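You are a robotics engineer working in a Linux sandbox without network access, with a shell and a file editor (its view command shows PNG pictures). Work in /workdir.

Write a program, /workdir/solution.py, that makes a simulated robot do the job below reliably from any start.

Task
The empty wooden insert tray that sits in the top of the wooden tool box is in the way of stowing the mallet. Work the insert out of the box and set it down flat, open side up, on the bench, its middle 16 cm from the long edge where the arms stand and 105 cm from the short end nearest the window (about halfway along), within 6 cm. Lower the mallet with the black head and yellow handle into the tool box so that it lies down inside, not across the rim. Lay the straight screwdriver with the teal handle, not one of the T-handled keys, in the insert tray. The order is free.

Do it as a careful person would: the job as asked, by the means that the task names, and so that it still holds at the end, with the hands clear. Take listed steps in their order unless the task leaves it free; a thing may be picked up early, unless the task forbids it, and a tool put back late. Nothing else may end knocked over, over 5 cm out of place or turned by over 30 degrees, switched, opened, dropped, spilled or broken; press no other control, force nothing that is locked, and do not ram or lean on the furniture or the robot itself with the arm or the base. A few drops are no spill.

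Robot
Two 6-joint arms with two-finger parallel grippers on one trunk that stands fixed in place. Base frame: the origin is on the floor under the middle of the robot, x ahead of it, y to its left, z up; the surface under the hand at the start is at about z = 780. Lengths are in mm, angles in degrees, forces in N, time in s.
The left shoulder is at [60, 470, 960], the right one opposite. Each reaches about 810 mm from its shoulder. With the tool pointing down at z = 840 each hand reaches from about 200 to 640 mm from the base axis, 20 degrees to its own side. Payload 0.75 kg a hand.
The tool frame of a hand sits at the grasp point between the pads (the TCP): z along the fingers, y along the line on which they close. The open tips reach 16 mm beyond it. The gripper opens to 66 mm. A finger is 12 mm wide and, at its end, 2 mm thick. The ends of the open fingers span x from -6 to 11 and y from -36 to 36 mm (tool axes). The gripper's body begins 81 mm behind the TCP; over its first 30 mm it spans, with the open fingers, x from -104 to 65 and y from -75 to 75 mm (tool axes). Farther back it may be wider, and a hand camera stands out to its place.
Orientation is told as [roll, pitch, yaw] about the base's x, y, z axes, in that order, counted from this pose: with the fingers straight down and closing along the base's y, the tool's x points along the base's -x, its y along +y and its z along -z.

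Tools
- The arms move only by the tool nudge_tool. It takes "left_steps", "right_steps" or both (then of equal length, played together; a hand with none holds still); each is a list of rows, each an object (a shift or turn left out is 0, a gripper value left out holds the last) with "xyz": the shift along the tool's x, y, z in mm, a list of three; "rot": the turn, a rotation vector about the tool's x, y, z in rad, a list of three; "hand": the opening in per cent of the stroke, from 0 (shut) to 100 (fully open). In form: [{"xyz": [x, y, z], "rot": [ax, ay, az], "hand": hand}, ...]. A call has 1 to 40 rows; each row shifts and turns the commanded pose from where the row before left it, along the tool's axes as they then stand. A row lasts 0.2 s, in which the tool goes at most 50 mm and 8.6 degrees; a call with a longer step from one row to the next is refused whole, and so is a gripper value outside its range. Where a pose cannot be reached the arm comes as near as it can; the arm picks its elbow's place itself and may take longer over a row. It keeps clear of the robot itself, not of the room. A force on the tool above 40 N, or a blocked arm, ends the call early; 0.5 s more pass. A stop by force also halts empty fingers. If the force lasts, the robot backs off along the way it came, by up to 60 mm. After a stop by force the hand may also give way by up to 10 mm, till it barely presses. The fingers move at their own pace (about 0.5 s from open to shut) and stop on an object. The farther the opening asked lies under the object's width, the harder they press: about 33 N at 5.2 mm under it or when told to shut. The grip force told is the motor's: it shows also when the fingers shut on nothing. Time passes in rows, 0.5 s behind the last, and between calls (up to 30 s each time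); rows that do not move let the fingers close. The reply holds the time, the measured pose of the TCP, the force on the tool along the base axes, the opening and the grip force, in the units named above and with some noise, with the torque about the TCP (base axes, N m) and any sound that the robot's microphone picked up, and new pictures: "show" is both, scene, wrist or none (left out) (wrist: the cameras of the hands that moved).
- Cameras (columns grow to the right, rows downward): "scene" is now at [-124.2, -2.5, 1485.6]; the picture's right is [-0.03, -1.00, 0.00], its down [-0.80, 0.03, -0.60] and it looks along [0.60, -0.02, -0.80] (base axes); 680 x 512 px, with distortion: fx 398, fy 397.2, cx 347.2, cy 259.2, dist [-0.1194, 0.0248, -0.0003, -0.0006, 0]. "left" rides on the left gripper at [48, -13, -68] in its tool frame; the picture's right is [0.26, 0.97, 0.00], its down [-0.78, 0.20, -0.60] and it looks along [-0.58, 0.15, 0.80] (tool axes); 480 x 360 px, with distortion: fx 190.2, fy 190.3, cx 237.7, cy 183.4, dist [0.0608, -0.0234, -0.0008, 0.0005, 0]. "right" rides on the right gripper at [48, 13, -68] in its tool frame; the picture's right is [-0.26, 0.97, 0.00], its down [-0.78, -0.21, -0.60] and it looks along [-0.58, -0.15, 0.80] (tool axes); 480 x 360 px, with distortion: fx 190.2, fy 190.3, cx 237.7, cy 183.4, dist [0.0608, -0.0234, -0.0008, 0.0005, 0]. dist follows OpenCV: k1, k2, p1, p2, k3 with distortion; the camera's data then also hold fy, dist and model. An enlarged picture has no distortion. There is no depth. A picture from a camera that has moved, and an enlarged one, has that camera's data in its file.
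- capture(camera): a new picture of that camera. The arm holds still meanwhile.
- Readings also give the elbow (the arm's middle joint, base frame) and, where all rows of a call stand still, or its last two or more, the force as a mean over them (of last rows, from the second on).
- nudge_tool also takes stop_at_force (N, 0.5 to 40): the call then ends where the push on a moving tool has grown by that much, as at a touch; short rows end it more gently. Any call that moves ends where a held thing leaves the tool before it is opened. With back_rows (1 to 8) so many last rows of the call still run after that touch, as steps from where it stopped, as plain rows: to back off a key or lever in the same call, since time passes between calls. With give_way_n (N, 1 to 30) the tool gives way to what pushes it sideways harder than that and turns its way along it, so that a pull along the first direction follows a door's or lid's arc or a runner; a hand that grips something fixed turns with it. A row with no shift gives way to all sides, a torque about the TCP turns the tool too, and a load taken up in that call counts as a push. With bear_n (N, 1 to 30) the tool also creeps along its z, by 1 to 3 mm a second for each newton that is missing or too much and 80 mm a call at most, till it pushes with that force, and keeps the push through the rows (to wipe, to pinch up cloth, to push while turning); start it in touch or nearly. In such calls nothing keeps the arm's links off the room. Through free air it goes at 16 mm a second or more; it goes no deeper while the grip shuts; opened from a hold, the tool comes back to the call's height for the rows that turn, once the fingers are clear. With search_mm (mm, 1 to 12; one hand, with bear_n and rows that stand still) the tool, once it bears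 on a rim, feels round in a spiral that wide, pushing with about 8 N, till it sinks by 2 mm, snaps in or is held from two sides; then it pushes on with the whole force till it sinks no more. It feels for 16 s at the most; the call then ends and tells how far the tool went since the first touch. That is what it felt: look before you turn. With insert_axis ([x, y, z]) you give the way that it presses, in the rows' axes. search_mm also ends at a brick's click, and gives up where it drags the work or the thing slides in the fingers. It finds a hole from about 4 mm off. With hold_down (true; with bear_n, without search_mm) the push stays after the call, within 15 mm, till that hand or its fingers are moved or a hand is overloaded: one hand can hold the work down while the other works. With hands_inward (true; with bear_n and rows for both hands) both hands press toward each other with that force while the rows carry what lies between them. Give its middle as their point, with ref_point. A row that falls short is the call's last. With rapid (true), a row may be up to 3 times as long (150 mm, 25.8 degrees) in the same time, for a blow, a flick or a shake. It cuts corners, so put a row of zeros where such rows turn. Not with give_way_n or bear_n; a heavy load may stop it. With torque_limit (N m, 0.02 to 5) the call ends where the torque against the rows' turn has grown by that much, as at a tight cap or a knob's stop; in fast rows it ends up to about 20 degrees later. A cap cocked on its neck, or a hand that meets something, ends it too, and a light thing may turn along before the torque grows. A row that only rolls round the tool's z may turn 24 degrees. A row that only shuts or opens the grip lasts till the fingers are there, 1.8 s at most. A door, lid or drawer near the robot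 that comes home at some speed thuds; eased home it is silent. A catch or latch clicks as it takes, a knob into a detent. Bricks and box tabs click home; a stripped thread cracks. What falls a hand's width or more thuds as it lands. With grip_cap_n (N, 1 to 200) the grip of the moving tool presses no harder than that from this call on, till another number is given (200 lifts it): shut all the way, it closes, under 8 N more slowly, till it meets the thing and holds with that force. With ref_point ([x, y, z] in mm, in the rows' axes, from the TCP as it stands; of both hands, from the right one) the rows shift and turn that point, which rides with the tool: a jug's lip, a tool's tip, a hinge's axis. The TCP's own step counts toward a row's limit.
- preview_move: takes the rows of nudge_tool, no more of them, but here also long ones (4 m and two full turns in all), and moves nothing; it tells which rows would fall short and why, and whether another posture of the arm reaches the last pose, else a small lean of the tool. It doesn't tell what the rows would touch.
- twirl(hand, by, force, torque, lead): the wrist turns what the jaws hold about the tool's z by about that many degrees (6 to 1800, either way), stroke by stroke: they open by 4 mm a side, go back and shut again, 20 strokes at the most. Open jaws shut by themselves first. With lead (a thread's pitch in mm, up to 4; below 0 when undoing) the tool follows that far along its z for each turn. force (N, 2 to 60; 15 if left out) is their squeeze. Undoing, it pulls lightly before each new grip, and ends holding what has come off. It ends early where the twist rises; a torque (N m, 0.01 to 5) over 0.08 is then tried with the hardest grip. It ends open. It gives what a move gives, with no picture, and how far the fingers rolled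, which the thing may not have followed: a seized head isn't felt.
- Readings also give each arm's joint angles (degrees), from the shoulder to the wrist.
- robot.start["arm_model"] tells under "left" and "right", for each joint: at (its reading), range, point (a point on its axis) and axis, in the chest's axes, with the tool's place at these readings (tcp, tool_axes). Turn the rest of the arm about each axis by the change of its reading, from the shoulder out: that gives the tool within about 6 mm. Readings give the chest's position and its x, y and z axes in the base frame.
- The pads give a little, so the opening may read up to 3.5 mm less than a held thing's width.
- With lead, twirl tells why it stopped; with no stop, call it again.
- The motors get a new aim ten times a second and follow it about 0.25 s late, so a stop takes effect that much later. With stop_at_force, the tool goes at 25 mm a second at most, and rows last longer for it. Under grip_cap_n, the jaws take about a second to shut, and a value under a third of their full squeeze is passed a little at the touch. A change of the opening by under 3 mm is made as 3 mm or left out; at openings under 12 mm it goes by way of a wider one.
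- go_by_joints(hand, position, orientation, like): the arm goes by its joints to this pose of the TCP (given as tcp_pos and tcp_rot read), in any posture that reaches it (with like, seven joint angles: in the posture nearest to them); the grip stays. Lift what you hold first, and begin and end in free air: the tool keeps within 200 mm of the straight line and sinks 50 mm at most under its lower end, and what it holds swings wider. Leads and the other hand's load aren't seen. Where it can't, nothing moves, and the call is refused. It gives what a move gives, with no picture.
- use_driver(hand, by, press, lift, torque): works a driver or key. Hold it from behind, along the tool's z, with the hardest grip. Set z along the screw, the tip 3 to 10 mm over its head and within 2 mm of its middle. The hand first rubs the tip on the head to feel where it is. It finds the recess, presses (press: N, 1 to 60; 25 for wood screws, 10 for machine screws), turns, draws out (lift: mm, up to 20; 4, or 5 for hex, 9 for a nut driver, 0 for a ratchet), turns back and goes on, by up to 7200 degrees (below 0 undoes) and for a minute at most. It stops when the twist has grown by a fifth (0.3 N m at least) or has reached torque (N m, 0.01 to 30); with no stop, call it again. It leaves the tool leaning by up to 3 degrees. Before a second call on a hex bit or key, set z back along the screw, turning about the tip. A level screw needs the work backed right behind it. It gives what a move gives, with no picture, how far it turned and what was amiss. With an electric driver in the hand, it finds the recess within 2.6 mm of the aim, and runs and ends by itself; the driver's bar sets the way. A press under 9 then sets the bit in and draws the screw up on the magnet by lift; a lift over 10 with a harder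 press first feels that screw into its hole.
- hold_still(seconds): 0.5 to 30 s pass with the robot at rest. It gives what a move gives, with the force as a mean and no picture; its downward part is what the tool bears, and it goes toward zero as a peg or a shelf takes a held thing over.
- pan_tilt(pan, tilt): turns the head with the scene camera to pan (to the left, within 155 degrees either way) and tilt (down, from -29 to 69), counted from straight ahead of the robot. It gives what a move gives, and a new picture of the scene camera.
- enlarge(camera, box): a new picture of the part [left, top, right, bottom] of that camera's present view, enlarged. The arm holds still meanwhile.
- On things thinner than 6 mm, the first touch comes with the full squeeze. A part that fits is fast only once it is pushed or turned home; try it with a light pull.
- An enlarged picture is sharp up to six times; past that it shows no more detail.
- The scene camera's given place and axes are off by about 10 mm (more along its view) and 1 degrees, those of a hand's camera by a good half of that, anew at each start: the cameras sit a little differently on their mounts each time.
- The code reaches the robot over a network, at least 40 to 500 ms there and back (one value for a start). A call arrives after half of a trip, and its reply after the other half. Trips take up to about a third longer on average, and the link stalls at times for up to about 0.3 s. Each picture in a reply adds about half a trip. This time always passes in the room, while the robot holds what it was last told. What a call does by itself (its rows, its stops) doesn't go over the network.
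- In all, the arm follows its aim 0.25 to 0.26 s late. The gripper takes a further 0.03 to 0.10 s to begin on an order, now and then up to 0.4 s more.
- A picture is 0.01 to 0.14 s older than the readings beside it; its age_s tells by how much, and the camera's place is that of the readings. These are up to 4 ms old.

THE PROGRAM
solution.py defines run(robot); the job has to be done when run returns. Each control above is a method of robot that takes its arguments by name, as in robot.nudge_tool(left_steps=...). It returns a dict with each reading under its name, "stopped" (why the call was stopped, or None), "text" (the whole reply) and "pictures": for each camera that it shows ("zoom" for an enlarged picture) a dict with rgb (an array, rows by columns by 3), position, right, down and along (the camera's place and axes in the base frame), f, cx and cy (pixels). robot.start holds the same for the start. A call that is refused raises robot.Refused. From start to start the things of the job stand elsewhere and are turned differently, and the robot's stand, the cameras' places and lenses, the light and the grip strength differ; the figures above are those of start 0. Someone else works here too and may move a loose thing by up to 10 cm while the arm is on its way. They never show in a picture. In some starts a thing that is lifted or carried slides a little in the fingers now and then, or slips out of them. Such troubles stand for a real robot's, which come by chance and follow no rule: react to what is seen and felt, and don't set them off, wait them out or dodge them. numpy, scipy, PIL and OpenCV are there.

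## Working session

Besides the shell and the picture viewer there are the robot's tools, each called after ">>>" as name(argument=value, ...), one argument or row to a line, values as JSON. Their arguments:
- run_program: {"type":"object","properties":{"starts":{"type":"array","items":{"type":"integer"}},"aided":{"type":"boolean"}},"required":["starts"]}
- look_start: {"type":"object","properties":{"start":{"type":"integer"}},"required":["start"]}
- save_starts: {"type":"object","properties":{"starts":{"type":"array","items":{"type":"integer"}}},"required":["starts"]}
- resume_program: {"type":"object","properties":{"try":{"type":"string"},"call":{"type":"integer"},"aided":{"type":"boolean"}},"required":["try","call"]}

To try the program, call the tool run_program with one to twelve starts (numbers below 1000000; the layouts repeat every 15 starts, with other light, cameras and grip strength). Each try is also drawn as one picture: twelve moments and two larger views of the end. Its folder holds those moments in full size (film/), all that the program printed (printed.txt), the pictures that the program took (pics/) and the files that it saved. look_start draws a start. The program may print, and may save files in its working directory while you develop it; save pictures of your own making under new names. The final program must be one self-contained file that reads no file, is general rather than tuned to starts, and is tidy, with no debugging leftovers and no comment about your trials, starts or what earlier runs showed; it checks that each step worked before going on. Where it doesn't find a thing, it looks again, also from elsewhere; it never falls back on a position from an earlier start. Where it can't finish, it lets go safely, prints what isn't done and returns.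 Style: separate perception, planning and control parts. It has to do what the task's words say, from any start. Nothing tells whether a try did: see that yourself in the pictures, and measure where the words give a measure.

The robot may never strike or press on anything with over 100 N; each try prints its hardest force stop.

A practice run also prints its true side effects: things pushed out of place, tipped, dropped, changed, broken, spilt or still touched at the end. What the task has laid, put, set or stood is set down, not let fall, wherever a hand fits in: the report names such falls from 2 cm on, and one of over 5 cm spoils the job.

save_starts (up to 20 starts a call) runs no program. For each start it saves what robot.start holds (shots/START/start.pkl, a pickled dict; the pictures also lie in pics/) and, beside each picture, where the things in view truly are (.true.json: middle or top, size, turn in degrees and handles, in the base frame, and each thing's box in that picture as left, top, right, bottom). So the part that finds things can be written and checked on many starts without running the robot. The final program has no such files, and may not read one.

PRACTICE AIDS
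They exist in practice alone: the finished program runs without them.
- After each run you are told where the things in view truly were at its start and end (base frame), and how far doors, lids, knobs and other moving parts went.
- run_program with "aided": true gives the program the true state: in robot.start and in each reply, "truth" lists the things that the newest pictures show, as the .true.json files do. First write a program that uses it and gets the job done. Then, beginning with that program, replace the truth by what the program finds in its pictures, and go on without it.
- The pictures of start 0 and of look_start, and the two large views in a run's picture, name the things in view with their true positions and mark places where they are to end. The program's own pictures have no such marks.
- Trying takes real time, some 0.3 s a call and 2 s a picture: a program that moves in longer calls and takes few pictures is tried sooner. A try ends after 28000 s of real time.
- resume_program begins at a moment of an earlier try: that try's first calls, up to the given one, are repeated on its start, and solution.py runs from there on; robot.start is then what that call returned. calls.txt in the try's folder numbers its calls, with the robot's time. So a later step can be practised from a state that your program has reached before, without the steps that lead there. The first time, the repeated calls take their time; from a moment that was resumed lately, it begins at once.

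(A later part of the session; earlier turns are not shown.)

>>> run_program(
  starts=[1005,1006,1007,1008,1009,1010,1011,1012,1013,1014,1015,1016],
)

```text
start 1005: the program ran to its end; ended at 270 s after 127 calls; force stops 0; side effects: none; picture: runs/038_start1005/film.png
truly, at the start (base frame, mm): tool tray middle [340.0, 69.0, 942.0], turned -90.0 degrees; stone workbench top [800.0, 340.0, 780.0], turned -90.0 degrees; rubber mallet middle [480.0, -365.0, 809.0], turned 20.0 degrees; wooden tool box middle [347.0, -20.0, 869.0], turned -90.0 degrees; teal screwdriver middle [492.0, 334.0, 789.0], turned 89.0 degrees; tool tray top [340.0, 69.0, 934.0], turned -90.0 degrees; adjustable spanner middle [259.0, -85.0, 798.0], turned -89.0 degrees; long red screwdriver middle [435.0, -78.0, 800.0], turned -91.0 degrees; 13 mm spanner middle [394.0, 34.0, 794.0], turned -78.0 degrees
truly, at the end (base frame, mm): tool tray middle [323.0, 322.0, 794.0], turned -89.0 degrees; stone workbench top [800.0, 340.0, 780.0], turned -90.0 degrees; rubber mallet middle [345.0, -22.0, 826.0], turned -91.0 degrees; wooden tool box middle [347.0, -20.0, 869.0], turned -90.0 degrees; teal screwdriver middle [325.0, 321.0, 795.0], turned 136.0 degrees; tool tray top [323.0, 322.0, 786.0], turned -89.0 degrees; clutch rotor middle [425.0, 725.0, 840.0], turned to -0.0 degrees (shut 0.0, open 360.0); primer bulb middle [395.0, 788.0, 873.0], slid to -0.0 (shut 0.0, open 6.0); stripped engine middle [451.0, 747.0, 844.0], turned -90.0 degrees; choke lever middle [437.0, 821.0, 893.0], turned to 0.0 degrees (shut 0.0, open 60.0); spark plug middle [508.0, -558.0, 791.0], turned -78.0 degrees; short T-spanner middle [544.0, 560.0, 786.0], turned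 18.0 degrees; spark plug middle [547.0, -568.0, 790.0], turned -107.0 degrees; steel parts tray middle [540.0, -590.0, 791.0], turned -86.0 degrees
truly, parts that move: clutch rotor turns from 0 (shut) to 360 (open) degrees: -0 at the start, -0 to -0 on the way, -0 at the end; primer bulb slides from 0 (shut) to 6 (open) mm: -0 at the start, -0 to -0 on the way, -0 at the end; choke lever turns from 0 (shut) to 60 (open) degrees: 0 at the start, 0 to 0 on the way, 0 at the end; clutch drum turns from 0 (shut) to 360 (open) degrees: 0 at the start, 0 to 0 on the way, 0 at the end
Done.

start 1006: the program ran to its end; ended at 297 s after 137 calls; force stops 0; side effects: none; picture: runs/038_start1006/film.png
truly, at the start (base frame, mm): tool tray middle [390.0, 69.0, 942.0], turned -90.0 degrees; stone workbench top [850.0, 340.0, 780.0], turned -90.0 degrees; rubber mallet middle [711.0, -275.0, 809.0], turned -140.0 degrees; wooden tool box middle [397.0, -20.0, 869.0], turned -90.0 degrees; teal screwdriver middle [588.0, 289.0, 789.0], turned 91.0 degrees; tool tray top [390.0, 69.0, 934.0], turned -90.0 degrees; adjustable spanner middle [309.0, -85.0, 798.0], turned -89.0 degrees; long T-handle hex key middle [374.0, 50.0, 795.0], turned -96.0 degrees; 13 mm spanner middle [444.0, 34.0, 794.0], turned -78.0 degrees; long red screwdriver middle [485.0, -78.0, 800.0], turned -91.0 degrees
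truly, at the end (base frame, mm): tool tray middle [393.0, 328.0, 794.0], turned -90.0 degrees; stone workbench top [850.0, 340.0, 780.0], turned -90.0 degrees; rubber mallet middle [390.0, -18.0, 826.0], turned -88.0 degrees; wooden tool box middle [397.0, -20.0, 869.0], turned -90.0 degrees; teal screwdriver middle [395.0, 324.0, 795.0], turned 45.0 degrees; tool tray top [393.0, 328.0, 786.0], turned -90.0 degrees; primer bulb middle [445.0, 788.0, 873.0], slid to -0.0 (shut 0.0, open 6.0); clutch rotor middle [475.0, 725.0, 840.0], turned to -0.0 degrees (shut 0.0, open 360.0); stripped engine middle [501.0, 747.0, 844.0], turned -90.0 degrees; choke lever middle [487.0, 821.0, 893.0], turned to 0.0 degrees (shut 0.0, open 60.0); spark plug middle [558.0, -558.0, 791.0], turned -78.0 degrees
truly, parts that move: clutch rotor turns from 0 (shut) to 360 (open) degrees: -0 at the start, -0 to -0 on the way, -0 at the end; primer bulb slides from 0 (shut) to 6 (open) mm: -0 at the start, -0 to -0 on the way, -0 at the end; choke lever turns from 0 (shut) to 60 (open) degrees: 0 at the start, 0 to 0 on the way, 0 at the end; clutch drum turns from 0 (shut) to 360 (open) degrees: 0 at the start, 0 to 0 on the way, 0 at the end; clutch rotor turns from 0 (shut) to 360 (open) degrees: -0 at the start, -0 to -0 on the way, -0 at the end; clutch rotor turns from 0 (shut) to 360 (open) degrees: 0 at the start, 0 to 0 on the way, 0 at the end
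Done.

start 1007: the program ran to its end; ended at 289 s after 137 calls; force stops 0; side effects: none; picture: runs/038_start1007/film.png
truly, at the start (base frame, mm): tool tray middle [390.0, 119.0, 942.0], turned -90.0 degrees; stone workbench top [850.0, 390.0, 780.0], turned -90.0 degrees; rubber mallet middle [598.0, -301.0, 809.0], turned -2.0 degrees; wooden tool box middle [397.0, 30.0, 869.0], turned -90.0 degrees; teal screwdriver middle [647.0, 315.0, 789.0], turned 168.0 degrees; tool tray top [390.0, 119.0, 934.0], turned -90.0 degrees; adjustable spanner middle [309.0, -35.0, 798.0], turned -89.0 degrees; long T-handle hex key middle [374.0, 100.0, 795.0], turned -96.0 degrees; 13 mm spanner middle [444.0, 84.0, 794.0], turned -78.0 degrees; long red screwdriver middle [485.0, -28.0, 800.0], turned -91.0 degrees
truly, at the end (base frame, mm): tool tray middle [399.0, 380.0, 794.0], turned -90.0 degrees; stone workbench top [850.0, 390.0, 780.0], turned -90.0 degrees; rubber mallet middle [394.0, 30.0, 826.0], turned -88.0 degrees; wooden tool box middle [397.0, 30.0, 869.0], turned -90.0 degrees; teal screwdriver middle [400.0, 378.0, 795.0], turned -136.0 degrees; tool tray top [399.0, 380.0, 786.0], turned -90.0 degrees; clutch rotor middle [475.0, 775.0, 840.0], turned to -0.0 degrees (shut 0.0, open 360.0); primer bulb middle [445.0, 837.0, 873.0], slid to -0.0 (shut 0.0, open 6.0); spark plug middle [558.0, -509.0, 791.0], turned -78.0 degrees
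truly, parts that move: clutch rotor turns from 0 (shut) to 360 (open) degrees: -0 at the start, -0 to -0 on the way, -0 at the end; primer bulb slides from 0 (shut) to 6 (open) mm: -0 at the start, -0 to -0 on the way, -0 at the end; clutch drum turns from 0 (shut) to 360 (open) degrees: 0 at the start, 0 to 0 on the way, 0 at the end; choke lever turns from 0 (shut) to 60 (open) degrees: 0 at the start, 0 to 0 on the way, 0 at the end; clutch rotor turns from 0 (shut) to 360 (open) degrees: -0 at the start, -0 to -0 on the way, -0 at the end; clutch rotor turns from 0 (shut) to 360 (open) degrees: 0 at the start, 0 to 0 on the way, 0 at the end
Done.

start 1008: the program ran to its end; ended at 303 s after 143 calls; force stops 0; side effects: none; picture: runs/038_start1008/film.png
truly, at the start (base frame, mm): tool tray middle [340.0, 69.0, 942.0], turned -90.0 degrees; stone workbench top [800.0, 340.0, 780.0], turned -90.0 degrees; rubber mallet middle [561.0, -301.0, 809.0], turned -177.0 degrees; wooden tool box middle [347.0, -20.0, 869.0], turned -90.0 degrees; teal screwdriver middle [621.0, 245.0, 789.0], turned -6.0 degrees; tool tray top [340.0, 69.0, 934.0], turned -90.0 degrees; adjustable spanner middle [259.0, -85.0, 798.0], turned -89.0 degrees; 13 mm spanner middle [394.0, 34.0, 794.0], turned -78.0 degrees; long red screwdriver middle [435.0, -78.0, 800.0], turned -91.0 degrees
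truly, at the end (base frame, mm): tool tray middle [335.0, 326.0, 794.0], turned -90.0 degrees; stone workbench top [800.0, 340.0, 780.0], turned -90.0 degrees; rubber mallet middle [348.0, -24.0, 826.0], turned -90.0 degrees; wooden tool box middle [347.0, -20.0, 869.0], turned -90.0 degrees; teal screwdriver middle [335.0, 325.0, 795.0], turned -15.0 degrees; tool tray top [335.0, 326.0, 786.0], turned -90.0 degrees; clutch rotor middle [425.0, 725.0, 840.0], turned to -0.0 degrees (shut 0.0, open 360.0); primer bulb middle [395.0, 788.0, 873.0], slid to -0.0 (shut 0.0, open 6.0); stripped engine middle [451.0, 747.0, 844.0], turned -90.0 degrees; spark plug middle [508.0, -558.0, 791.0], turned -78.0 degrees; choke lever middle [437.0, 821.0, 893.0], turned to 0.0 degrees (shut 0.0, open 60.0); short T-spanner middle [544.0, 560.0, 786.0], turned 18.0 degrees; spark plug middle [547.0, -568.0, 790.0], turned -107.0 degrees; steel parts tray middle [540.0, -590.0, 791.0], turned -86.0 degrees
truly, parts that move: clutch rotor turns from 0 (shut) to 360 (open) degrees: -0 at the start, -0 to -0 on the way, -0 at the end; primer bulb slides from 0 (shut) to 6 (open) mm: -0 at the start, -0 to -0 on the way, -0 at the end; choke lever turns from 0 (shut) to 60 (open) degrees: 0 at the start, 0 to 0 on the way, 0 at the end; clutch drum turns from 0 (shut) to 360 (open) degrees: 0 at the start, 0 to 0 on the way, 0 at the end; clutch rotor turns from 0 (shut) to 360 (open) degrees: -0 at the start, -0 to -0 on the way, -0 at the end; clutch rotor turns from 0 (shut) to 360 (open) degrees: 0 at the start, 0 to 0 on the way, 0 at the end
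Done.

start 1009: the program ran to its end; ended at 356 s after 163 calls; force stops 0; side effects: none; picture: runs/038_start1009/film.png
truly, at the start (base frame, mm): tool tray middle [440.0, 119.0, 942.0], turned -90.0 degrees; stone workbench top [900.0, 390.0, 780.0], turned -90.0 degrees; rubber mallet middle [675.0, -311.0, 809.0], turned 168.0 degrees; wooden tool box middle [447.0, 30.0, 869.0], turned -90.0 degrees; teal screwdriver middle [652.0, 361.0, 789.0], turned 90.0 degrees; tool tray top [440.0, 119.0, 934.0], turned -90.0 degrees; adjustable spanner middle [359.0, -35.0, 798.0], turned -89.0 degrees; long red screwdriver middle [535.0, -28.0, 800.0], turned -91.0 degrees; 13 mm spanner middle [494.0, 84.0, 794.0], turned -78.0 degrees
truly, at the end (base frame, mm): tool tray middle [441.0, 379.0, 794.0], turned -90.0 degrees; stone workbench top [900.0, 390.0, 780.0], turned -90.0 degrees; rubber mallet middle [432.0, 24.0, 826.0], turned -83.0 degrees; wooden tool box middle [447.0, 30.0, 869.0], turned -90.0 degrees; teal screwdriver middle [442.0, 376.0, 795.0], turned 45.0 degrees; tool tray top [441.0, 379.0, 786.0], turned -90.0 degrees
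truly, parts that move: clutch drum turns from 0 (shut) to 360 (open) degrees: 0 at the start, 0 to 0 on the way, 0 at the end; clutch rotor turns from 0 (shut) to 360 (open) degrees: -0 at the start, -0 to -0 on the way, -0 at the end; primer bulb slides from 0 (shut) to 6 (open) mm: -0 at the start, -0 to -0 on the way, -0 at the end; choke lever turns from 0 (shut) to 60 (open) degrees: 0 at the start, 0 to 0 on the way, 0 at the end; clutch rotor turns from 0 (shut) to 360 (open) degrees: -0 at the start, -0 to -0 on the way, -0 at the end; clutch rotor turns from 0 (shut) to 360 (open) degrees: 0 at the start, 0 to 0 on the way, 0 at the end
Trying again: the tray has slipped out.
Done.

start 1010: the program ran to its end; ended at 288 s after 141 calls; force stops 1, the hardest at 40 N; side effects: none; picture: runs/038_start1010/film.png
truly, at the start (base frame, mm): tool tray middle [333.0, 65.0, 942.0], turned -90.0 degrees; stone workbench top [800.0, 340.0, 780.0], turned -90.0 degrees; rubber mallet middle [575.0, -387.0, 809.0], turned -12.0 degrees; wooden tool box middle [340.0, -24.0, 869.0], turned -90.0 degrees; teal screwdriver middle [529.0, 300.0, 789.0], turned -115.0 degrees; tool tray top [333.0, 65.0, 934.0], turned -90.0 degrees; adjustable spanner middle [252.0, -89.0, 798.0], turned -89.0 degrees; long T-handle hex key middle [317.0, 46.0, 795.0], turned -96.0 degrees; long red screwdriver middle [428.0, -82.0, 800.0], turned -91.0 degrees; 13 mm spanner middle [387.0, 30.0, 794.0], turned -78.0 degrees
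truly, at the end (base frame, mm): tool tray middle [331.0, 324.0, 794.0], turned -90.0 degrees; stone workbench top [800.0, 340.0, 780.0], turned -90.0 degrees; rubber mallet middle [342.0, -31.0, 826.0], turned -92.0 degrees; wooden tool box middle [340.0, -24.0, 869.0], turned -90.0 degrees; teal screwdriver middle [328.0, 318.0, 795.0], turned -136.0 degrees; tool tray top [331.0, 324.0, 786.0], turned -90.0 degrees; clutch rotor middle [425.0, 725.0, 840.0], turned to -0.0 degrees (shut 0.0, open 360.0); primer bulb middle [395.0, 788.0, 873.0], slid to -0.0 (shut 0.0, open 6.0); stripped engine middle [451.0, 747.0, 844.0], turned -90.0 degrees; choke lever middle [437.0, 821.0, 893.0], turned to 0.0 degrees (shut 0.0, open 60.0); spark plug middle [508.0, -558.0, 791.0], turned -78.0 degrees; short T-spanner middle [544.0, 560.0, 786.0], turned 18.0 degrees; spark plug middle [547.0, -568.0, 790.0], turned -107.0 degrees; steel parts tray middle [540.0, -590.0, 791.0], turned -86.0 degrees
truly, parts that move: clutch rotor turns from 0 (shut) to 360 (open) degrees: -0 at the start, -0 to -0 on the way, -0 at the end; primer bulb slides from 0 (shut) to 6 (open) mm: -0 at the start, -0 to -0 on the way, -0 at the end; choke lever turns from 0 (shut) to 60 (open) degrees: 0 at the start, 0 to 0 on the way, 0 at the end; clutch drum turns from 0 (shut) to 360 (open) degrees: 0 at the start, 0 to 0 on the way, 0 at the end
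Done.

start 1011: the program ran to its end; ended at 333 s after 154 calls; force stops 0; side effects: none; picture: runs/038_start1011/film.png
truly, at the start (base frame, mm): tool tray middle [390.0, 69.0, 942.0], turned -90.0 degrees; stone workbench top [850.0, 340.0, 780.0], turned -90.0 degrees; rubber mallet middle [516.0, -342.0, 809.0], turned 15.0 degrees; wooden tool box middle [397.0, -20.0, 869.0], turned -90.0 degrees; teal screwdriver middle [618.0, 233.0, 789.0], turned -147.0 degrees; tool tray top [390.0, 69.0, 934.0], turned -90.0 degrees; adjustable spanner middle [309.0, -85.0, 798.0], turned -89.0 degrees; 13 mm spanner middle [444.0, 34.0, 794.0], turned -78.0 degrees; long red screwdriver middle [485.0, -78.0, 800.0], turned -91.0 degrees
truly, at the end (base frame, mm): tool tray middle [392.0, 325.0, 794.0], turned -89.0 degrees; stone workbench top [850.0, 340.0, 780.0], turned -90.0 degrees; rubber mallet middle [397.0, -17.0, 826.0], turned -91.0 degrees; wooden tool box middle [397.0, -20.0, 869.0], turned -90.0 degrees; teal screwdriver middle [387.0, 320.0, 795.0], turned -133.0 degrees; tool tray top [392.0, 325.0, 786.0], turned -89.0 degrees; clutch rotor middle [475.0, 725.0, 840.0], turned to -0.0 degrees (shut 0.0, open 360.0); primer bulb middle [445.0, 788.0, 873.0], slid to -0.0 (shut 0.0, open 6.0); stripped engine middle [501.0, 747.0, 844.0], turned -90.0 degrees; choke lever middle [487.0, 821.0, 893.0], turned to 0.0 degrees (shut 0.0, open 60.0); spark plug middle [558.0, -558.0, 791.0], turned -78.0 degrees
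truly, parts that move: clutch rotor turns from 0 (shut) to 360 (open) degrees: -0 at the start, -0 to -0 on the way, -0 at the end; primer bulb slides from 0 (shut) to 6 (open) mm: -0 at the start, -0 to -0 on the way, -0 at the end; choke lever turns from 0 (shut) to 60 (open) degrees: 0 at the start, 0 to 0 on the way, 0 at the end; clutch drum turns from 0 (shut) to 360 (open) degrees: 0 at the start, 0 to 0 on the way, 0 at the end; clutch rotor turns from 0 (shut) to 360 (open) degrees: -0 at the start, -0 to -0 on the way, -0 at the end; clutch rotor turns from 0 (shut) to 360 (open) degrees: 0 at the start, 0 to 0 on the way, 0 at the end
Done.

start 1012: the program ran to its end; ended at 278 s after 126 calls; force stops 0; side effects: none; picture: runs/038_start1012/film.png
truly, at the start (base frame, mm): tool tray middle [440.0, 69.0, 942.0], turned -90.0 degrees; stone workbench top [900.0, 340.0, 780.0], turned -90.0 degrees; rubber mallet middle [570.0, -310.0, 809.0], turned -177.0 degrees; wooden tool box middle [447.0, -20.0, 869.0], turned -90.0 degrees; teal screwdriver middle [636.0, 349.0, 789.0], turned 68.0 degrees; tool tray top [440.0, 69.0, 934.0], turned -90.0 degrees; 13 mm spanner middle [494.0, 34.0, 794.0], turned -78.0 degrees; long red screwdriver middle [535.0, -78.0, 800.0], turned -91.0 degrees
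truly, at the end (base frame, mm): tool tray middle [444.0, 338.0, 794.0], turned -1.0 degrees; stone workbench top [900.0, 340.0, 780.0], turned -90.0 degrees; rubber mallet middle [435.0, -25.0, 826.0], turned -86.0 degrees; wooden tool box middle [447.0, -20.0, 869.0], turned -90.0 degrees; teal screwdriver middle [447.0, 331.0, 795.0], turned 43.0 degrees; tool tray top [444.0, 338.0, 786.0], turned -1.0 degrees; primer bulb middle [495.0, 787.0, 873.0], slid to -0.0 (shut 0.0, open 6.0); clutch rotor middle [525.0, 725.0, 840.0], turned to -0.0 degrees (shut 0.0, open 360.0)
truly, parts that move: primer bulb slides from 0 (shut) to 6 (open) mm: -0 at the start, -0 to -0 on the way, -0 at the end; clutch rotor turns from 0 (shut) to 360 (open) degrees: -0 at the start, -0 to -0 on the way, -0 at the end; clutch drum turns from 0 (shut) to 360 (open) degrees: 0 at the start, 0 to 0 on the way, 0 at the end
Done.

start 1013: the program ran to its end; ended at 417 s after 181 calls; force stops 0; side effects: none; picture: runs/038_start1013/film.png
truly, at the start (base frame, mm): tool tray middle [390.0, 119.0, 942.0], turned -90.0 degrees; stone workbench top [850.0, 390.0, 780.0], turned -90.0 degrees; rubber mallet middle [706.0, -123.0, 809.0], turned -173.0 degrees; wooden tool box middle [397.0, 30.0, 869.0], turned -90.0 degrees; teal screwdriver middle [575.0, 345.0, 789.0], turned -96.0 degrees; tool tray top [390.0, 119.0, 934.0], turned -90.0 degrees; adjustable spanner middle [309.0, -35.0, 798.0], turned -89.0 degrees; long T-handle hex key middle [374.0, 100.0, 795.0], turned -96.0 degrees; long red screwdriver middle [485.0, -28.0, 800.0], turned -91.0 degrees; 13 mm spanner middle [444.0, 84.0, 794.0], turned -78.0 degrees
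truly, at the end (base frame, mm): tool tray middle [398.0, 381.0, 794.0], turned -89.0 degrees; stone workbench top [850.0, 390.0, 780.0], turned -90.0 degrees; rubber mallet middle [386.0, 32.0, 828.0], turned -89.0 degrees; wooden tool box middle [397.0, 30.0, 869.0], turned -90.0 degrees; teal screwdriver middle [397.0, 384.0, 795.0], turned -150.0 degrees; tool tray top [398.0, 381.0, 786.0], turned -89.0 degrees; clutch rotor middle [475.0, 775.0, 840.0], turned to -0.0 degrees (shut 0.0, open 360.0); spark plug middle [558.0, -509.0, 791.0], turned -78.0 degrees; primer bulb middle [445.0, 837.0, 873.0], slid to -0.0 (shut 0.0, open 6.0)
truly, parts that move: clutch rotor turns from 0 (shut) to 360 (open) degrees: -0 at the start, -0 to -0 on the way, -0 at the end; primer bulb slides from 0 (shut) to 6 (open) mm: -0 at the start, -0 to -0 on the way, -0 at the end; clutch drum turns from 0 (shut) to 360 (open) degrees: 0 at the start, 0 to 0 on the way, 0 at the end; clutch rotor turns from 0 (shut) to 360 (open) degrees: -0 at the start, -0 to -0 on the way, -0 at the end; choke lever turns from 0 (shut) to 60 (open) degrees: 0 at the start, 0 to 0 on the way, 0 at the end; clutch rotor turns from 0 (shut) to 360 (open) degrees: 0 at the start, 0 to 0 on the way, 0 at the end
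Trying again: the tray has slipped out.
Done.

start 1014: the program ran to its end; ended at 225 s after 120 calls; force stops 0; side effects: none; picture: runs/038_start1014/film.png
truly, at the start (base frame, mm): tool tray middle [390.0, 69.0, 942.0], turned -90.0 degrees; stone workbench top [850.0, 340.0, 780.0], turned -90.0 degrees; rubber mallet middle [618.0, -320.0, 809.0], turned -170.0 degrees; wooden tool box middle [397.0, -20.0, 869.0], turned -90.0 degrees; teal screwdriver middle [681.0, 241.0, 789.0], turned -148.0 degrees; tool tray top [390.0, 69.0, 934.0], turned -90.0 degrees; adjustable spanner middle [309.0, -85.0, 798.0], turned -89.0 degrees; long T-handle hex key middle [374.0, 50.0, 795.0], turned -96.0 degrees; 13 mm spanner middle [444.0, 34.0, 794.0], turned -78.0 degrees; long red screwdriver middle [485.0, -78.0, 800.0], turned -91.0 degrees
truly, at the end (base frame, mm): tool tray middle [395.0, 331.0, 794.0], turned -88.0 degrees; stone workbench top [850.0, 340.0, 780.0], turned -90.0 degrees; rubber mallet middle [390.0, -19.0, 826.0], turned -87.0 degrees; wooden tool box middle [397.0, -20.0, 869.0], turned -90.0 degrees; teal screwdriver middle [398.0, 333.0, 795.0], turned -134.0 degrees; tool tray top [395.0, 331.0, 786.0], turned -88.0 degrees; clutch rotor middle [475.0, 725.0, 840.0], turned to -0.0 degrees (shut 0.0, open 360.0); primer bulb middle [445.0, 788.0, 873.0], slid to -0.0 (shut 0.0, open 6.0); stripped engine middle [501.0, 747.0, 844.0], turned -90.0 degrees; spark plug middle [558.0, -558.0, 791.0], turned -78.0 degrees; choke lever middle [487.0, 821.0, 893.0], turned to 0.0 degrees (shut 0.0, open 60.0)
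truly, parts that move: clutch rotor turns from 0 (shut) to 360 (open) degrees: -0 at the start, -0 to -0 on the way, -0 at the end; primer bulb slides from 0 (shut) to 6 (open) mm: -0 at the start, -0 to -0 on the way, -0 at the end; choke lever turns from 0 (shut) to 60 (open) degrees: 0 at the start, 0 to 0 on the way, 0 at the end; clutch drum turns from 0 (shut) to 360 (open) degrees: 0 at the start, 0 to 0 on the way, 0 at the end; clutch rotor turns from 0 (shut) to 360 (open) degrees: -0 at the start, -0 to -0 on the way, -0 at the end; clutch rotor turns from 0 (shut) to 360 (open) degrees: 0 at the start, 0 to 0 on the way, 0 at the end
Done.

start 1015: the program ran to its end; ended at 319 s after 148 calls; force stops 0; side effects: none; picture: runs/038_start1015/film.png
truly, at the start (base frame, mm): tool tray middle [390.0, 69.0, 942.0], turned -90.0 degrees; stone workbench top [850.0, 340.0, 780.0], turned -90.0 degrees; rubber mallet middle [582.0, -331.0, 809.0], turned 162.0 degrees; wooden tool box middle [397.0, -20.0, 869.0], turned -90.0 degrees; teal screwdriver middle [680.0, 226.0, 789.0], turned -175.0 degrees; tool tray top [390.0, 69.0, 934.0], turned -90.0 degrees; adjustable spanner middle [309.0, -85.0, 798.0], turned -89.0 degrees; long T-handle hex key middle [374.0, 50.0, 795.0], turned -96.0 degrees; 13 mm spanner middle [444.0, 34.0, 794.0], turned -78.0 degrees; long red screwdriver middle [485.0, -78.0, 800.0], turned -91.0 degrees
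truly, at the end (base frame, mm): tool tray middle [372.0, 335.0, 794.0], turned -89.0 degrees; stone workbench top [850.0, 340.0, 780.0], turned -90.0 degrees; rubber mallet middle [391.0, -21.0, 826.0], turned -88.0 degrees; wooden tool box middle [397.0, -20.0, 869.0], turned -90.0 degrees; teal screwdriver middle [368.0, 331.0, 795.0], turned -134.0 degrees; tool tray top [372.0, 335.0, 786.0], turned -89.0 degrees; primer bulb middle [445.0, 788.0, 873.0], slid to -0.0 (shut 0.0, open 6.0); clutch rotor middle [475.0, 725.0, 840.0], turned to -0.0 degrees (shut 0.0, open 360.0); stripped engine middle [501.0, 747.0, 844.0], turned -90.0 degrees; choke lever middle [487.0, 821.0, 893.0], turned to 0.0 degrees (shut 0.0, open 60.0)
truly, parts that move: clutch rotor turns from 0 (shut) to 360 (open) degrees: -0 at the start, -0 to -0 on the way, -0 at the end; primer bulb slides from 0 (shut) to 6 (open) mm: -0 at the start, -0 to -0 on the way, -0 at the end; choke lever turns from 0 (shut) to 60 (open) degrees: 0 at the start, 0 to 0 on the way, 0 at the end; clutch drum turns from 0 (shut) to 360 (open) degrees: 0 at the start, 0 to 0 on the way, 0 at the end
Done.

start 1016: the program ran to its end; ended at 675 s after 254 calls; force stops 0; side effects: none; picture: runs/038_start1016/film.png
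truly, at the start (base frame, mm): tool tray middle [440.0, 119.0, 942.0], turned -90.0 degrees; stone workbench top [900.0, 390.0, 780.0], turned -90.0 degrees; rubber mallet middle [607.0, -351.0, 809.0], turned -176.0 degrees; wooden tool box middle [447.0, 30.0, 869.0], turned -90.0 degrees; teal screwdriver middle [657.0, 307.0, 789.0], turned 106.0 degrees; tool tray top [440.0, 119.0, 934.0], turned -90.0 degrees; adjustable spanner middle [359.0, -35.0, 798.0], turned -89.0 degrees; 13 mm spanner middle [494.0, 84.0, 794.0], turned -78.0 degrees; long red screwdriver middle [535.0, -28.0, 800.0], turned -91.0 degrees
truly, at the end (base frame, mm): tool tray middle [442.0, 382.0, 794.0], turned -89.0 degrees; stone workbench top [900.0, 390.0, 780.0], turned -90.0 degrees; rubber mallet middle [442.0, 29.0, 826.0], turned -94.0 degrees; wooden tool box middle [447.0, 31.0, 869.0], turned -90.0 degrees; teal screwdriver middle [450.0, 378.0, 795.0], turned 47.0 degrees; tool tray top [442.0, 382.0, 786.0], turned -89.0 degrees
truly, parts that move: clutch drum turns from 0 (shut) to 360 (open) degrees: 0 at the start, 0 to 0 on the way, 0 at the end; clutch rotor turns from 0 (shut) to 360 (open) degrees: 0 at the start, 0 to 0 on the way, -0 at the end; clutch rotor turns from 0 (shut) to 360 (open) degrees: -0 at the start, -0 to -0 on the way, -0 at the end; primer bulb slides from 0 (shut) to 6 (open) mm: -0 at the start, -0 to -0 on the way, -0 at the end; choke lever turns from 0 (shut) to 60 (open) degrees: 0 at the start, 0 to 0 on the way, 0 at the end; clutch rotor turns from 0 (shut) to 360 (open) degrees: 0 at the start, 0 to 0 on the way, 0 at the end
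Trying again: the mallet could not be carried to its place in this grip.
Trying again: the mallet could not be carried to its place in this grip.
Trying again: the mallet could not be carried to its place in this grip.
Done.
```

```bash
cd /workdir && python dev/brief.py 038_start1016 | cut -c1-170;  python dev/brief.py 038 | grep "start\|mallet_pick.*h(\|40N" | cut -c1-150; grep -h "mallet_p\|held mallet\|jaws 0.*1[89]\.\|Trying\|route mallet" runs/038_start1016/dbg.txt | cut -c1-170
```

```text
038_start1016 no-scr VIEW no-scr VIEW 
  21 l tray_pull 0.88 t35 
  21 r tray_pull 0.65 t35 s s f5 w5.8 s f-0 
  46 l tray_pick 0.18 t10 f2 w5.5 h(1,0°) h(10,2°) s f-1 
  69 r mallet_pick 0.65 t10 
  69 r mallet_pull 0.01 t0 f0 w19.2 f2 
  87 r mallet_pick 0.76 t5 
  92 r mallet_pick 0.93 t15 f2 w19.2 h(64 0 -2;14°) s f13 
   !! Trying again: the mallet could not be carried to its place in this grip. 
  114 r mallet_pick 0.76 t15 
  114 r mallet_pull 0.07 t8 s f1 w19.2 f-1 
  134 r mallet_pick 0.55 t10 f2 w19.2 h(72 -0 -2;35°) f56 off20@153 
   !! Trying again: the mallet could not be carried to its place in this grip. 
  156 r mallet_pick 0.47 t10 f2 w19.2 h(62 -1 -8;1°) h(63 0 -5;19°) s f13 
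   !! Trying again: the mallet could not be carried to its place in this grip. 
  184 r mallet_pick 0.79 t5 s f2 w19.0 h(57 -1 -9;1°) h(59 -1 -10;2°) s f1 s s s f10 no-mal no-mal 
  224 l screwdriver_pick 0.55 t41 f-0 w16.1 h(17 2 12;1°) h(16 2 12;0°) s f1 no-scr no-mal no-mal
038_start1005 
  61 r mallet_pick 0.18 t20 f-0 w19.2 h(44 -0 -6;0°) h(43 -1 -6;0°) s f-1 s f7 
038_start1006 
  74 r mallet_pick 0.07 t0 f-0 w18.7 h(54 0 -8;1°) h(54 0 -9;0°) s f2 s f4 
038_start1007 
  76 r mallet_pick 0.25 t0 f1 w18.7 h(52 -0 -8;1°) h(52 1 -9;1°) s f-1 s f4 
038_start1008 no-scr 
  83 r mallet_pick 0.03 t0 f-0 w18.6 h(54 0 -8;1°) h(54 1 -7;1°) f-1 s f7 
038_start1009 
  99 r mallet_pick 0.51 t5 f2 w19.0 h(63 -0 -11;5°) h(61 -0 -10;4°) s f-2 s s f4 no-malH 
038_start1010 
  80 r mallet_pick 0.03 t5 f1 w18.6 h(53 -0 -6;2°) h(54 0 -8;1°) f2 s f9 
  111 l screwdriver_pick 0.00 t0 s f6 !40N w16.1 h(4 -0 9;1°) h(4 -0 9;0°) s f-1
038_start1011 
  84 r mallet_pick 0.48 t20 f2 w19.0 h(45 -0 -5;1°) h(45 -1 -6;1°) s s s f-0 s f7 
038_start1012 
  60 r mallet_pick 0.37 t0 f2 w19.0 h(55 -1 -10;2°) h(58 0 -10;2°) s f-1 s f8 no-malH 
038_start1013 no-mal VIEW 
  116 r mallet_pick 0.22 t0 f1 w18.7 h(53 1 -6;2°) h(53 1 -6;2°) s f-2 s f7 no-mal 
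038_start1014 
  59 r mallet_pick 0.14 t10 s f1 w19.3 h(63 0 -6;1°) h(63 1 -6;0°) f3 s f7 
038_start1015 no-scr no-scr no-scr VIEW 
  85 r mallet_pick 0.07 t0 f2 w18.6 h(55 -1 -11;1°) h(56 -1 -12;1°) f-2 s f6 no-mal 
038_start1016 no-scr VIEW no-scr VIEW 
  92 r mallet_pick 0.93 t15 f2 w19.2 h(64 0 -2;14°) s f13 
  134 r mallet_pick 0.55 t10 f2 w19.2 h(72 -0 -2;35°) f56 off20@153 
  156 r mallet_pick 0.47 t10 f2 w19.2 h(62 -1 -8;1°) h(63 0 -5;19°) s f13 
  184 r mallet_pick 0.79 t5 s f2 w19.0 h(57 -1 -9;1°) h(59 -1 -10;2°) s f1 s s s f10 no-mal no-mal 
[69] pick r mallet_pick 0.65 [ 540. -348.1 799.6] x-174 t10>-174 (4s)
[69] pick r mallet_pull 0.01 [ 539.5 -348.1 798.3] x-174 t0>-174 (4s)
[79] jaws 0 -> 19.2 F [-2. 1. 7.] grip 27.7 dz 0.0
[87] pick r mallet_pick 0.76 [ 536.4 -276.1 797.7] x-175 t5>-175 (5s)
[92] pick r mallet_pick 0.93 [ 592.9 -285.7 798.8] x-174 t15>-174 (2s)
[100] jaws 0 -> 19.2 F [-18. -7. 8.] grip 28.4 dz -2.0
[104] held mallet [63.9 0.4 -2.3] d [ -1. -14.5 0.1] hand [-5.3 8.9 -4.5 1.1 1.1 3.3] tilt 10.6
Trying again: the mallet could not be carried to its place in this grip.
[114] pick r mallet_pick 0.76 [ 601.8 -276.3 799.4] x-175 t15>-175 (13s)
[114] pick r mallet_pull 0.07 [ 596. -276.8 798.7] x-175 t8>-175 (3s)
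[126] jaws 0 -> 19.2 F [-17. -7. 8.] grip 27.8 dz -0.5
[134] pick r mallet_pick 0.55 [ 541.4 -287.5 798.9] x-176 t10>-176 (12s)
[144] jaws 0 -> 19.2 F [-10. -4. 7.] grip 27.9 dz -1.5
[148] held mallet [71.9 -0.2 -2. ] d [ -1.4 -34.6 1.9] hand [-2. -0.3 -6. 0.3 1.6 1.4] tilt 30.5
Trying again: the mallet could not be carried to its place in this grip.
[156] pick r mallet_pick 0.47 [ 552.8 -288.7 798.9] x-176 t10>-176 (10s)
[166] jaws 0 -> 19.2 F [-13. -5. 6.] grip 27.6 dz -1.2
[170] held mallet [61.7 -0.9 -7.7] d [-1.1 0.5 -0.3] hand [-1.3 0.1 -5.2 -0.6 -0.5 -2.4] tilt 2.7
[170] route mallet [[552, -291, 846], [552, -291, 1036], [496, -161, 1036], [441, -32, 1036], [441, -32, 1026]]
[173] held mallet [62.6 0.2 -5. ] d [ 0.2 -18.6 0.1] hand [ 1.7 -2. -1.8 0.4 -3.3 1.4] tilt 40.4
[173] route mallet [[445, -33, 1026], [445, -33, 1061], [497, -162, 1061], [550, -291, 1061], [550, -291, 838]]
Trying again: the mallet could not be carried to its place in this grip.
[184] pick r mallet_pick 0.79 [ 543.1 -292.4 798.3] x-177 t5>-177 (14s)
[194] jaws 0 -> 19.0 F [-8. -3. 12.] grip 28.0 dz -0.5
[198] held mallet [56.7 -0.8 -8.7] d [-0.7 0.9 0.1] hand [ 0.7 3.8 -5.4 -0.1 -0.2 -1. ] tilt 3.8
[198] route mallet [[542, -294, 844], [542, -294, 1033], [491, -165, 1033], [441, -36, 1033], [441, -36, 1023]]
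[201] held mallet [ 58.6 -1.1 -10. ] d [-0.9 1.5 -0.5] hand [-3. 0.2 -1.1 0.1 -4.4 0.5] tilt 21.1
```

```bash
cd /workdir && ls && grep -n "def mallet_picks" -A70 src/60_grasps.py src/80_job.py | head -130
```

```text
backup
dev
pics
runs
shots
solution.py
src
start0
view
src/60_grasps.py:139:def mallet_picks(scene):
src/60_grasps.py-140-    """Grips near the mallet's balance point that fit into the box; more of them for one that has fallen among other things."""
src/60_grasps.py-141-    pitches = range(-35, 36, 5)
src/60_grasps.py-142-    pinches = list(mallet_pinches(scene, BALANCE + np.array([0, 3, 7, 13]), (0,), itertools.product(pitches, (0,)), 62.0))
src/60_grasps.py-143-    if "mallet" in scene.fallen:
src/60_grasps.py-144-        pinches += mallet_pinches(scene, BALANCE + np.array([9, 18, 28]), (0,), itertools.product(pitches, SIDE_LEANS), 42.0)
src/60_grasps.py-145-    return [replace(pick, cost=pick.cost + 0.015 * (along - BALANCE)) for along, pick in pinches]
src/60_grasps.py-146-
src/60_grasps.py-147-
src/60_grasps.py-148-def mallet_slide(scene):
src/60_grasps.py-149-    """The shift that brings the mallet nearest to lying handy, keeping it clear and within a lane along the box's end."""
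src/60_grasps.py-150-    box, mallet = scene.poses["box"], scene.poses["mallet"]
src/60_grasps.py-151-    grip, points = mallet.apply((BALANCE, 0, 0)), mallet.apply(skin(MALLET_BLOCKS, 25))
src/60_grasps.py-152-    side = np.sign(box.local(grip)[1])
src/60_grasps.py-153-    full = (box.apply((HANDY_AHEAD, side * (BOX_HALF[1] + LANE / 2), 0)) - grip) * [1, 1, 0]
src/60_grasps.py-154-    full[0] = min(0.0, max(full[0], STAND_FRONT + 40 - points[:, 0].min()))
src/60_grasps.py-155-    shifts = [full * (x, y, 0) for x, y in itertools.product(np.linspace(0, 1, 9), repeat=2)]
src/60_grasps.py-156-    for shift in sorted(shifts, key=lambda shift: np.linalg.norm(full - shift)):
src/60_grasps.py-157-        way = points + np.linspace(0, 1, 20)[:, None, None] * shift
src/60_grasps.py-158-        gaps, out = Room.nearest(scene.blocks("mallet"), way), (side * box.local(way)[..., 1]).max(axis=1)
src/60_grasps.py-159-        if gaps.min() > min(gaps[0] - 4, 25) and out[-1] <= max(out[0] + 4, BOX_HALF[1] + LANE):
src/60_grasps.py-160-            return shift
src/60_grasps.py-161-    return np.zeros(3)
src/60_grasps.py-162-
src/60_grasps.py-163-
src/60_grasps.py-164-def mallet_pulls(scene):
src/60_grasps.py-165-    """Grips for drawing the mallet over the bench. As it is not lifted, they may lean far and lie anywhere on the handle."""
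src/60_grasps.py-166-    for along, pick in mallet_pinches(scene, BALANCE + np.array([4, 14, 30, 100, 170]), (0, -12, 12, -25, 25), FAR_LEANS, 44.0):
src/60_grasps.py-167-        yield replace(pick, cost=pick.cost + 0.002 * (along - BALANCE))
src/60_grasps.py-168-
src/60_grasps.py-169-
src/60_grasps.py-170-def mallet_places(scene):
src/60_grasps.py-171-    """Lengthwise in the box; where the reach is short the head dips in first. One that has fallen may have to stay rolled."""
src/60_grasps.py-172-    box, rolls = scene.poses["box"], {0.0}
src/60_grasps.py-173-    if "mallet" in scene.fallen:
src/60_grasps.py-174-        rolls = {roll * (abs(roll) > 12) for roll in mallet_roll(scene.poses["mallet"]) + np.array(SIDE_LEANS)}
src/60_grasps.py-175-    middle = (CAP[1] - HEAD_RADIUS) / 2
src/60_grasps.py-176-    for end, shift, across, dip, skew, roll in itertools.product(
src/60_grasps.py-177-            (90, -90), (0, 8, -8), (0, -10), (0, 10, 20, 30), (0, -6, 6), rolls):
src/60_grasps.py-178-        head = direction(end) * shift + (across, 0, 0) - direction(end + skew) * middle
src/60_grasps.py-179-        rest = box @ lying_mallet(head[0], head[1], end + skew, BOX_FLOOR, roll)
src/60_grasps.py-180-        above = Pose(rest.p + (BOX_HEIGHT - BOX_FLOOR + 25) * UP, turn(direction(rest.yaw - 90), dip + MALLET_DROOP) @ rest.R)
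src/60_grasps.py-181-        yield Place(above, rest, 0.004 * (abs(shift) + abs(across) + dip + 2 * abs(skew)) + 0.001 * abs(roll))
src/60_grasps.py-182-
src/60_grasps.py-183-
src/60_grasps.py-184-def driver_pinches(scene, alongs, skews, leans):
src/60_grasps.py-185-    """Pinches on the screwdriver; jaws that come in askew turn it as they shut."""
src/60_grasps.py-186-    driver = scene.poses["screwdriver"]
src/60_grasps.py-187-    for along, flip, skew, (pitch, roll) in itertools.product(alongs, (0, 180), skews, leans):
src/60_grasps.py-188-        point, on_blade = driver.apply((along, 0, 0)), along > HANDLE[1]
src/60_grasps.py-189-        opening = 22.0 if on_blade else 46.0 if roll == 0 else 36.0
src/60_grasps.py-190-        tool = pinching(point, driver.yaw + flip + skew, pitch, roll, opening, driver.p[2] - HANDLE[2])
src/60_grasps.py-191-        turned = Pose(point - direction(driver.yaw + skew) * along, turn(UP, driver.yaw + skew))
src/60_grasps.py-192-        cost = 0.003 * abs(pitch) + 0.0009 * roll ** 2 + 0.00025 * skew ** 2 + 0.004 * abs(along - 6)
src/60_grasps.py-193-        yield Pick(tool, tool.inverse() @ turned, opening, 60.0, cost, on_blade)
src/60_grasps.py-194-
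src/60_grasps.py-195-
src/60_grasps.py-196-def driver_picks(scene):
src/60_grasps.py-197-    leans = list(itertools.product(range(-40, 41, 10), (0, -10, 10, -18, 18)))
src/60_grasps.py-198-    return driver_pinches(scene, (6, -18, 22), (0, -15, 15, -30, 30), leans)
src/60_grasps.py-199-
src/60_grasps.py-200-
src/60_grasps.py-201-def driver_slide(scene):
src/60_grasps.py-202-    """The shift that brings the screwdriver near the tray and yet leaves it free."""
src/60_grasps.py-203-    driver, blocks = scene.poses["screwdriver"], scene.blocks("screwdriver")
src/60_grasps.py-204-    return best_shift(scene, "screwdriver", lambda shift: crowding(driver.shifted(shift), blocks)
src/60_grasps.py-205-                      + 0.2 * np.linalg.norm(driver.p + shift - scene.tray_goal) + 0.1 * np.linalg.norm(shift))
src/60_grasps.py-206-
src/60_grasps.py-207-
src/60_grasps.py-208-def driver_pulls(scene):
src/60_grasps.py-209-    """Grips for drawing the screwdriver over the bench, also by its blade."""
```

```bash
cd /workdir && grep -n "setbacks\|FAIR_PRICE" src/*.py && grep -n "^class Scene" -A45 src/*.py | head -90
```

```text
src/80_job.py:9:FAIR_PRICE = 0.45
src/80_job.py:34:        self.setbacks = dict.fromkeys(SHAPES, 0)
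src/80_job.py:249:        return load.name == "mallet" and self.setbacks["mallet"] < 2 and (distance > 14 or angle > 14)
src/80_job.py:356:            if self.transfer(STOW_MALLET, FAIR_PRICE / (1 + self.setbacks["mallet"])) or self.slide(DRAW_MALLET):
src/80_job.py:376:        if name not in self.scene.poses or self.setbacks[name] >= MAX_SETBACKS:
src/80_job.py:382:            self.setbacks[name] += 1
src/20_things.py:78:class Scene:
src/20_things.py-79-    """Where the things are, as far as known, and where those left a hand that were not set down in their place."""
src/20_things.py-80-
src/20_things.py-81-    def __init__(self):
src/20_things.py-82-        self.poses, self.fallen = {}, {}
src/20_things.py-83-        self.bench = None
src/20_things.py-84-
src/20_things.py-85-    def contents(self, name):
src/20_things.py-86-        """The things that go along when that one is moved."""
src/20_things.py-87-        if name == "box":
src/20_things.py-88-            return [other for other, pose in self.poses.items() if other != name and self.holds(name, pose.p)]
src/20_things.py-89-        return ["screwdriver"] if name == "tray" and self.lies_in("screwdriver", name) else []
src/20_things.py-90-
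src/20_things.py-91-    def move(self, name, pose):
src/20_things.py-92-        for other in self.contents(name):
src/20_things.py-93-            self.poses[other] = pose @ self.poses[name].inverse() @ self.poses[other]
src/20_things.py-94-        self.poses[name] = pose
src/20_things.py-95-
src/20_things.py-96-    def others(self, name):
src/20_things.py-97-        """The poses of all but that thing and what would be carried in it."""
src/20_things.py-98-        carried = [name] + (self.contents(name) if name == "tray" else [])
src/20_things.py-99-        return {other: pose for other, pose in self.poses.items() if other not in carried}
src/20_things.py-100-
src/20_things.py-101-    def blocks(self, left_out=None):
src/20_things.py-102-        return [block for name, pose in self.others(left_out).items() for block in placed(SHAPES[name], pose)]
src/20_things.py-103-
src/20_things.py-104-    def holds(self, case, points, slack=0.0):
src/20_things.py-105-        """Whether all the points lie over the inside of the box or the tray."""
src/20_things.py-106-        inner = np.array(BOX_INNER if case == "box" else TRAY_INNER)
src/20_things.py-107-        return case in self.poses and bool((np.abs(self.poses[case].local(points)[..., :2]) < inner + slack).all())
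src/20_things.py-108-
src/20_things.py-109-    def floor_under(self, point):
src/20_things.py-110-        """The height of the topmost floor at a place."""
src/20_things.py-111-        if self.holds("tray", point):
src/20_things.py-112-            return self.poses["tray"].p[2] + TRAY_WALL
src/20_things.py-113-        return BENCH_Z + BOX_FLOOR * self.holds("box", point)
src/20_things.py-114-
src/20_things.py-115-    def lies_in(self, name, case):
src/20_things.py-116-        """Whether a tool lies wholly inside the box or the tray, below its rim."""
src/20_things.py-117-        if name not in self.poses or case not in self.poses:
src/20_things.py-118-            return False
src/20_things.py-119-        ends = self.poses[name].apply(TOOL_ENDS[name])
src/20_things.py-120-        heights = self.poses[case].local(ends)[:, 2]
src/20_things.py-121-        rim, slack = (BOX_HEIGHT - HEAD_RADIUS, 35.0) if case == "box" else (TRAY_HEIGHT, 4.0)
src/20_things.py-122-        return self.holds(case, ends, slack) and 0 < heights.min() and heights.max() < rim
src/20_things.py-123-
```

```bash
cd /workdir && ls runs | tail -30 && ls dev && cat dev/build.sh
```

```text
035_start313
035_start314
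036_start305
036_start306
036_start307
036_start308
036_start309
036_start315
036_start325
036_start326
036_start327
036_start342
037_start242
037_start300
037_start309
037_start311
037_start312
037_start327
038_start1005
038_start1006
038_start1007
038_start1008
038_start1009
038_start1010
038_start1011
038_start1012
038_start1013
038_start1014
038_start1015
038_start1016
brief.py
build.sh
build_drop.sh
build_exp.sh
cam.py
data.py
debug.py
drop.py
e1.py
e2.py
ed.py
exp_common.py
exp_joints.py
exp_lift.py
exp_mallet.py
exp_tray.py
explore_lib.py
lib.py
mallet_views.pkl
mont.py
sv.py
t1.py
t10.py
t11.py
t12.py
t13.py
t14.py
t15.py
t16.py
t17.py
t18.py
t19.py
t2.py
t20.py
t21.py
t22.py
t23.py
t24.py
t25.py
t26.py
t27.py
t28.py
t29.py
t3.py
t30.py
t31.py
t32.py
t33.py
t34.py
t35.py
t36.py
t37.py
t38.py
t39.py
t4.py
t40.py
t41.py
t42.py
t5.py
t50.py
t51.py
t52.py
t53.py
t54.py
t55.py
t56.py
t57.py
t58.py
t59.py
t6.py
t60.py
t61.py
t62.py
t63.py
t64.py
t7.py
t70.py
t71.py
t72.py
t73.py
t74.py
t8.py
t80.py
t9.py
turned.py
unused.py
viewlog.py
cd /workdir; if [ "$1" = final ]; then cat src/*.py > solution.py; else cat src/*.py dev/debug.py > solution.py; fi; python -c "import solution"
```

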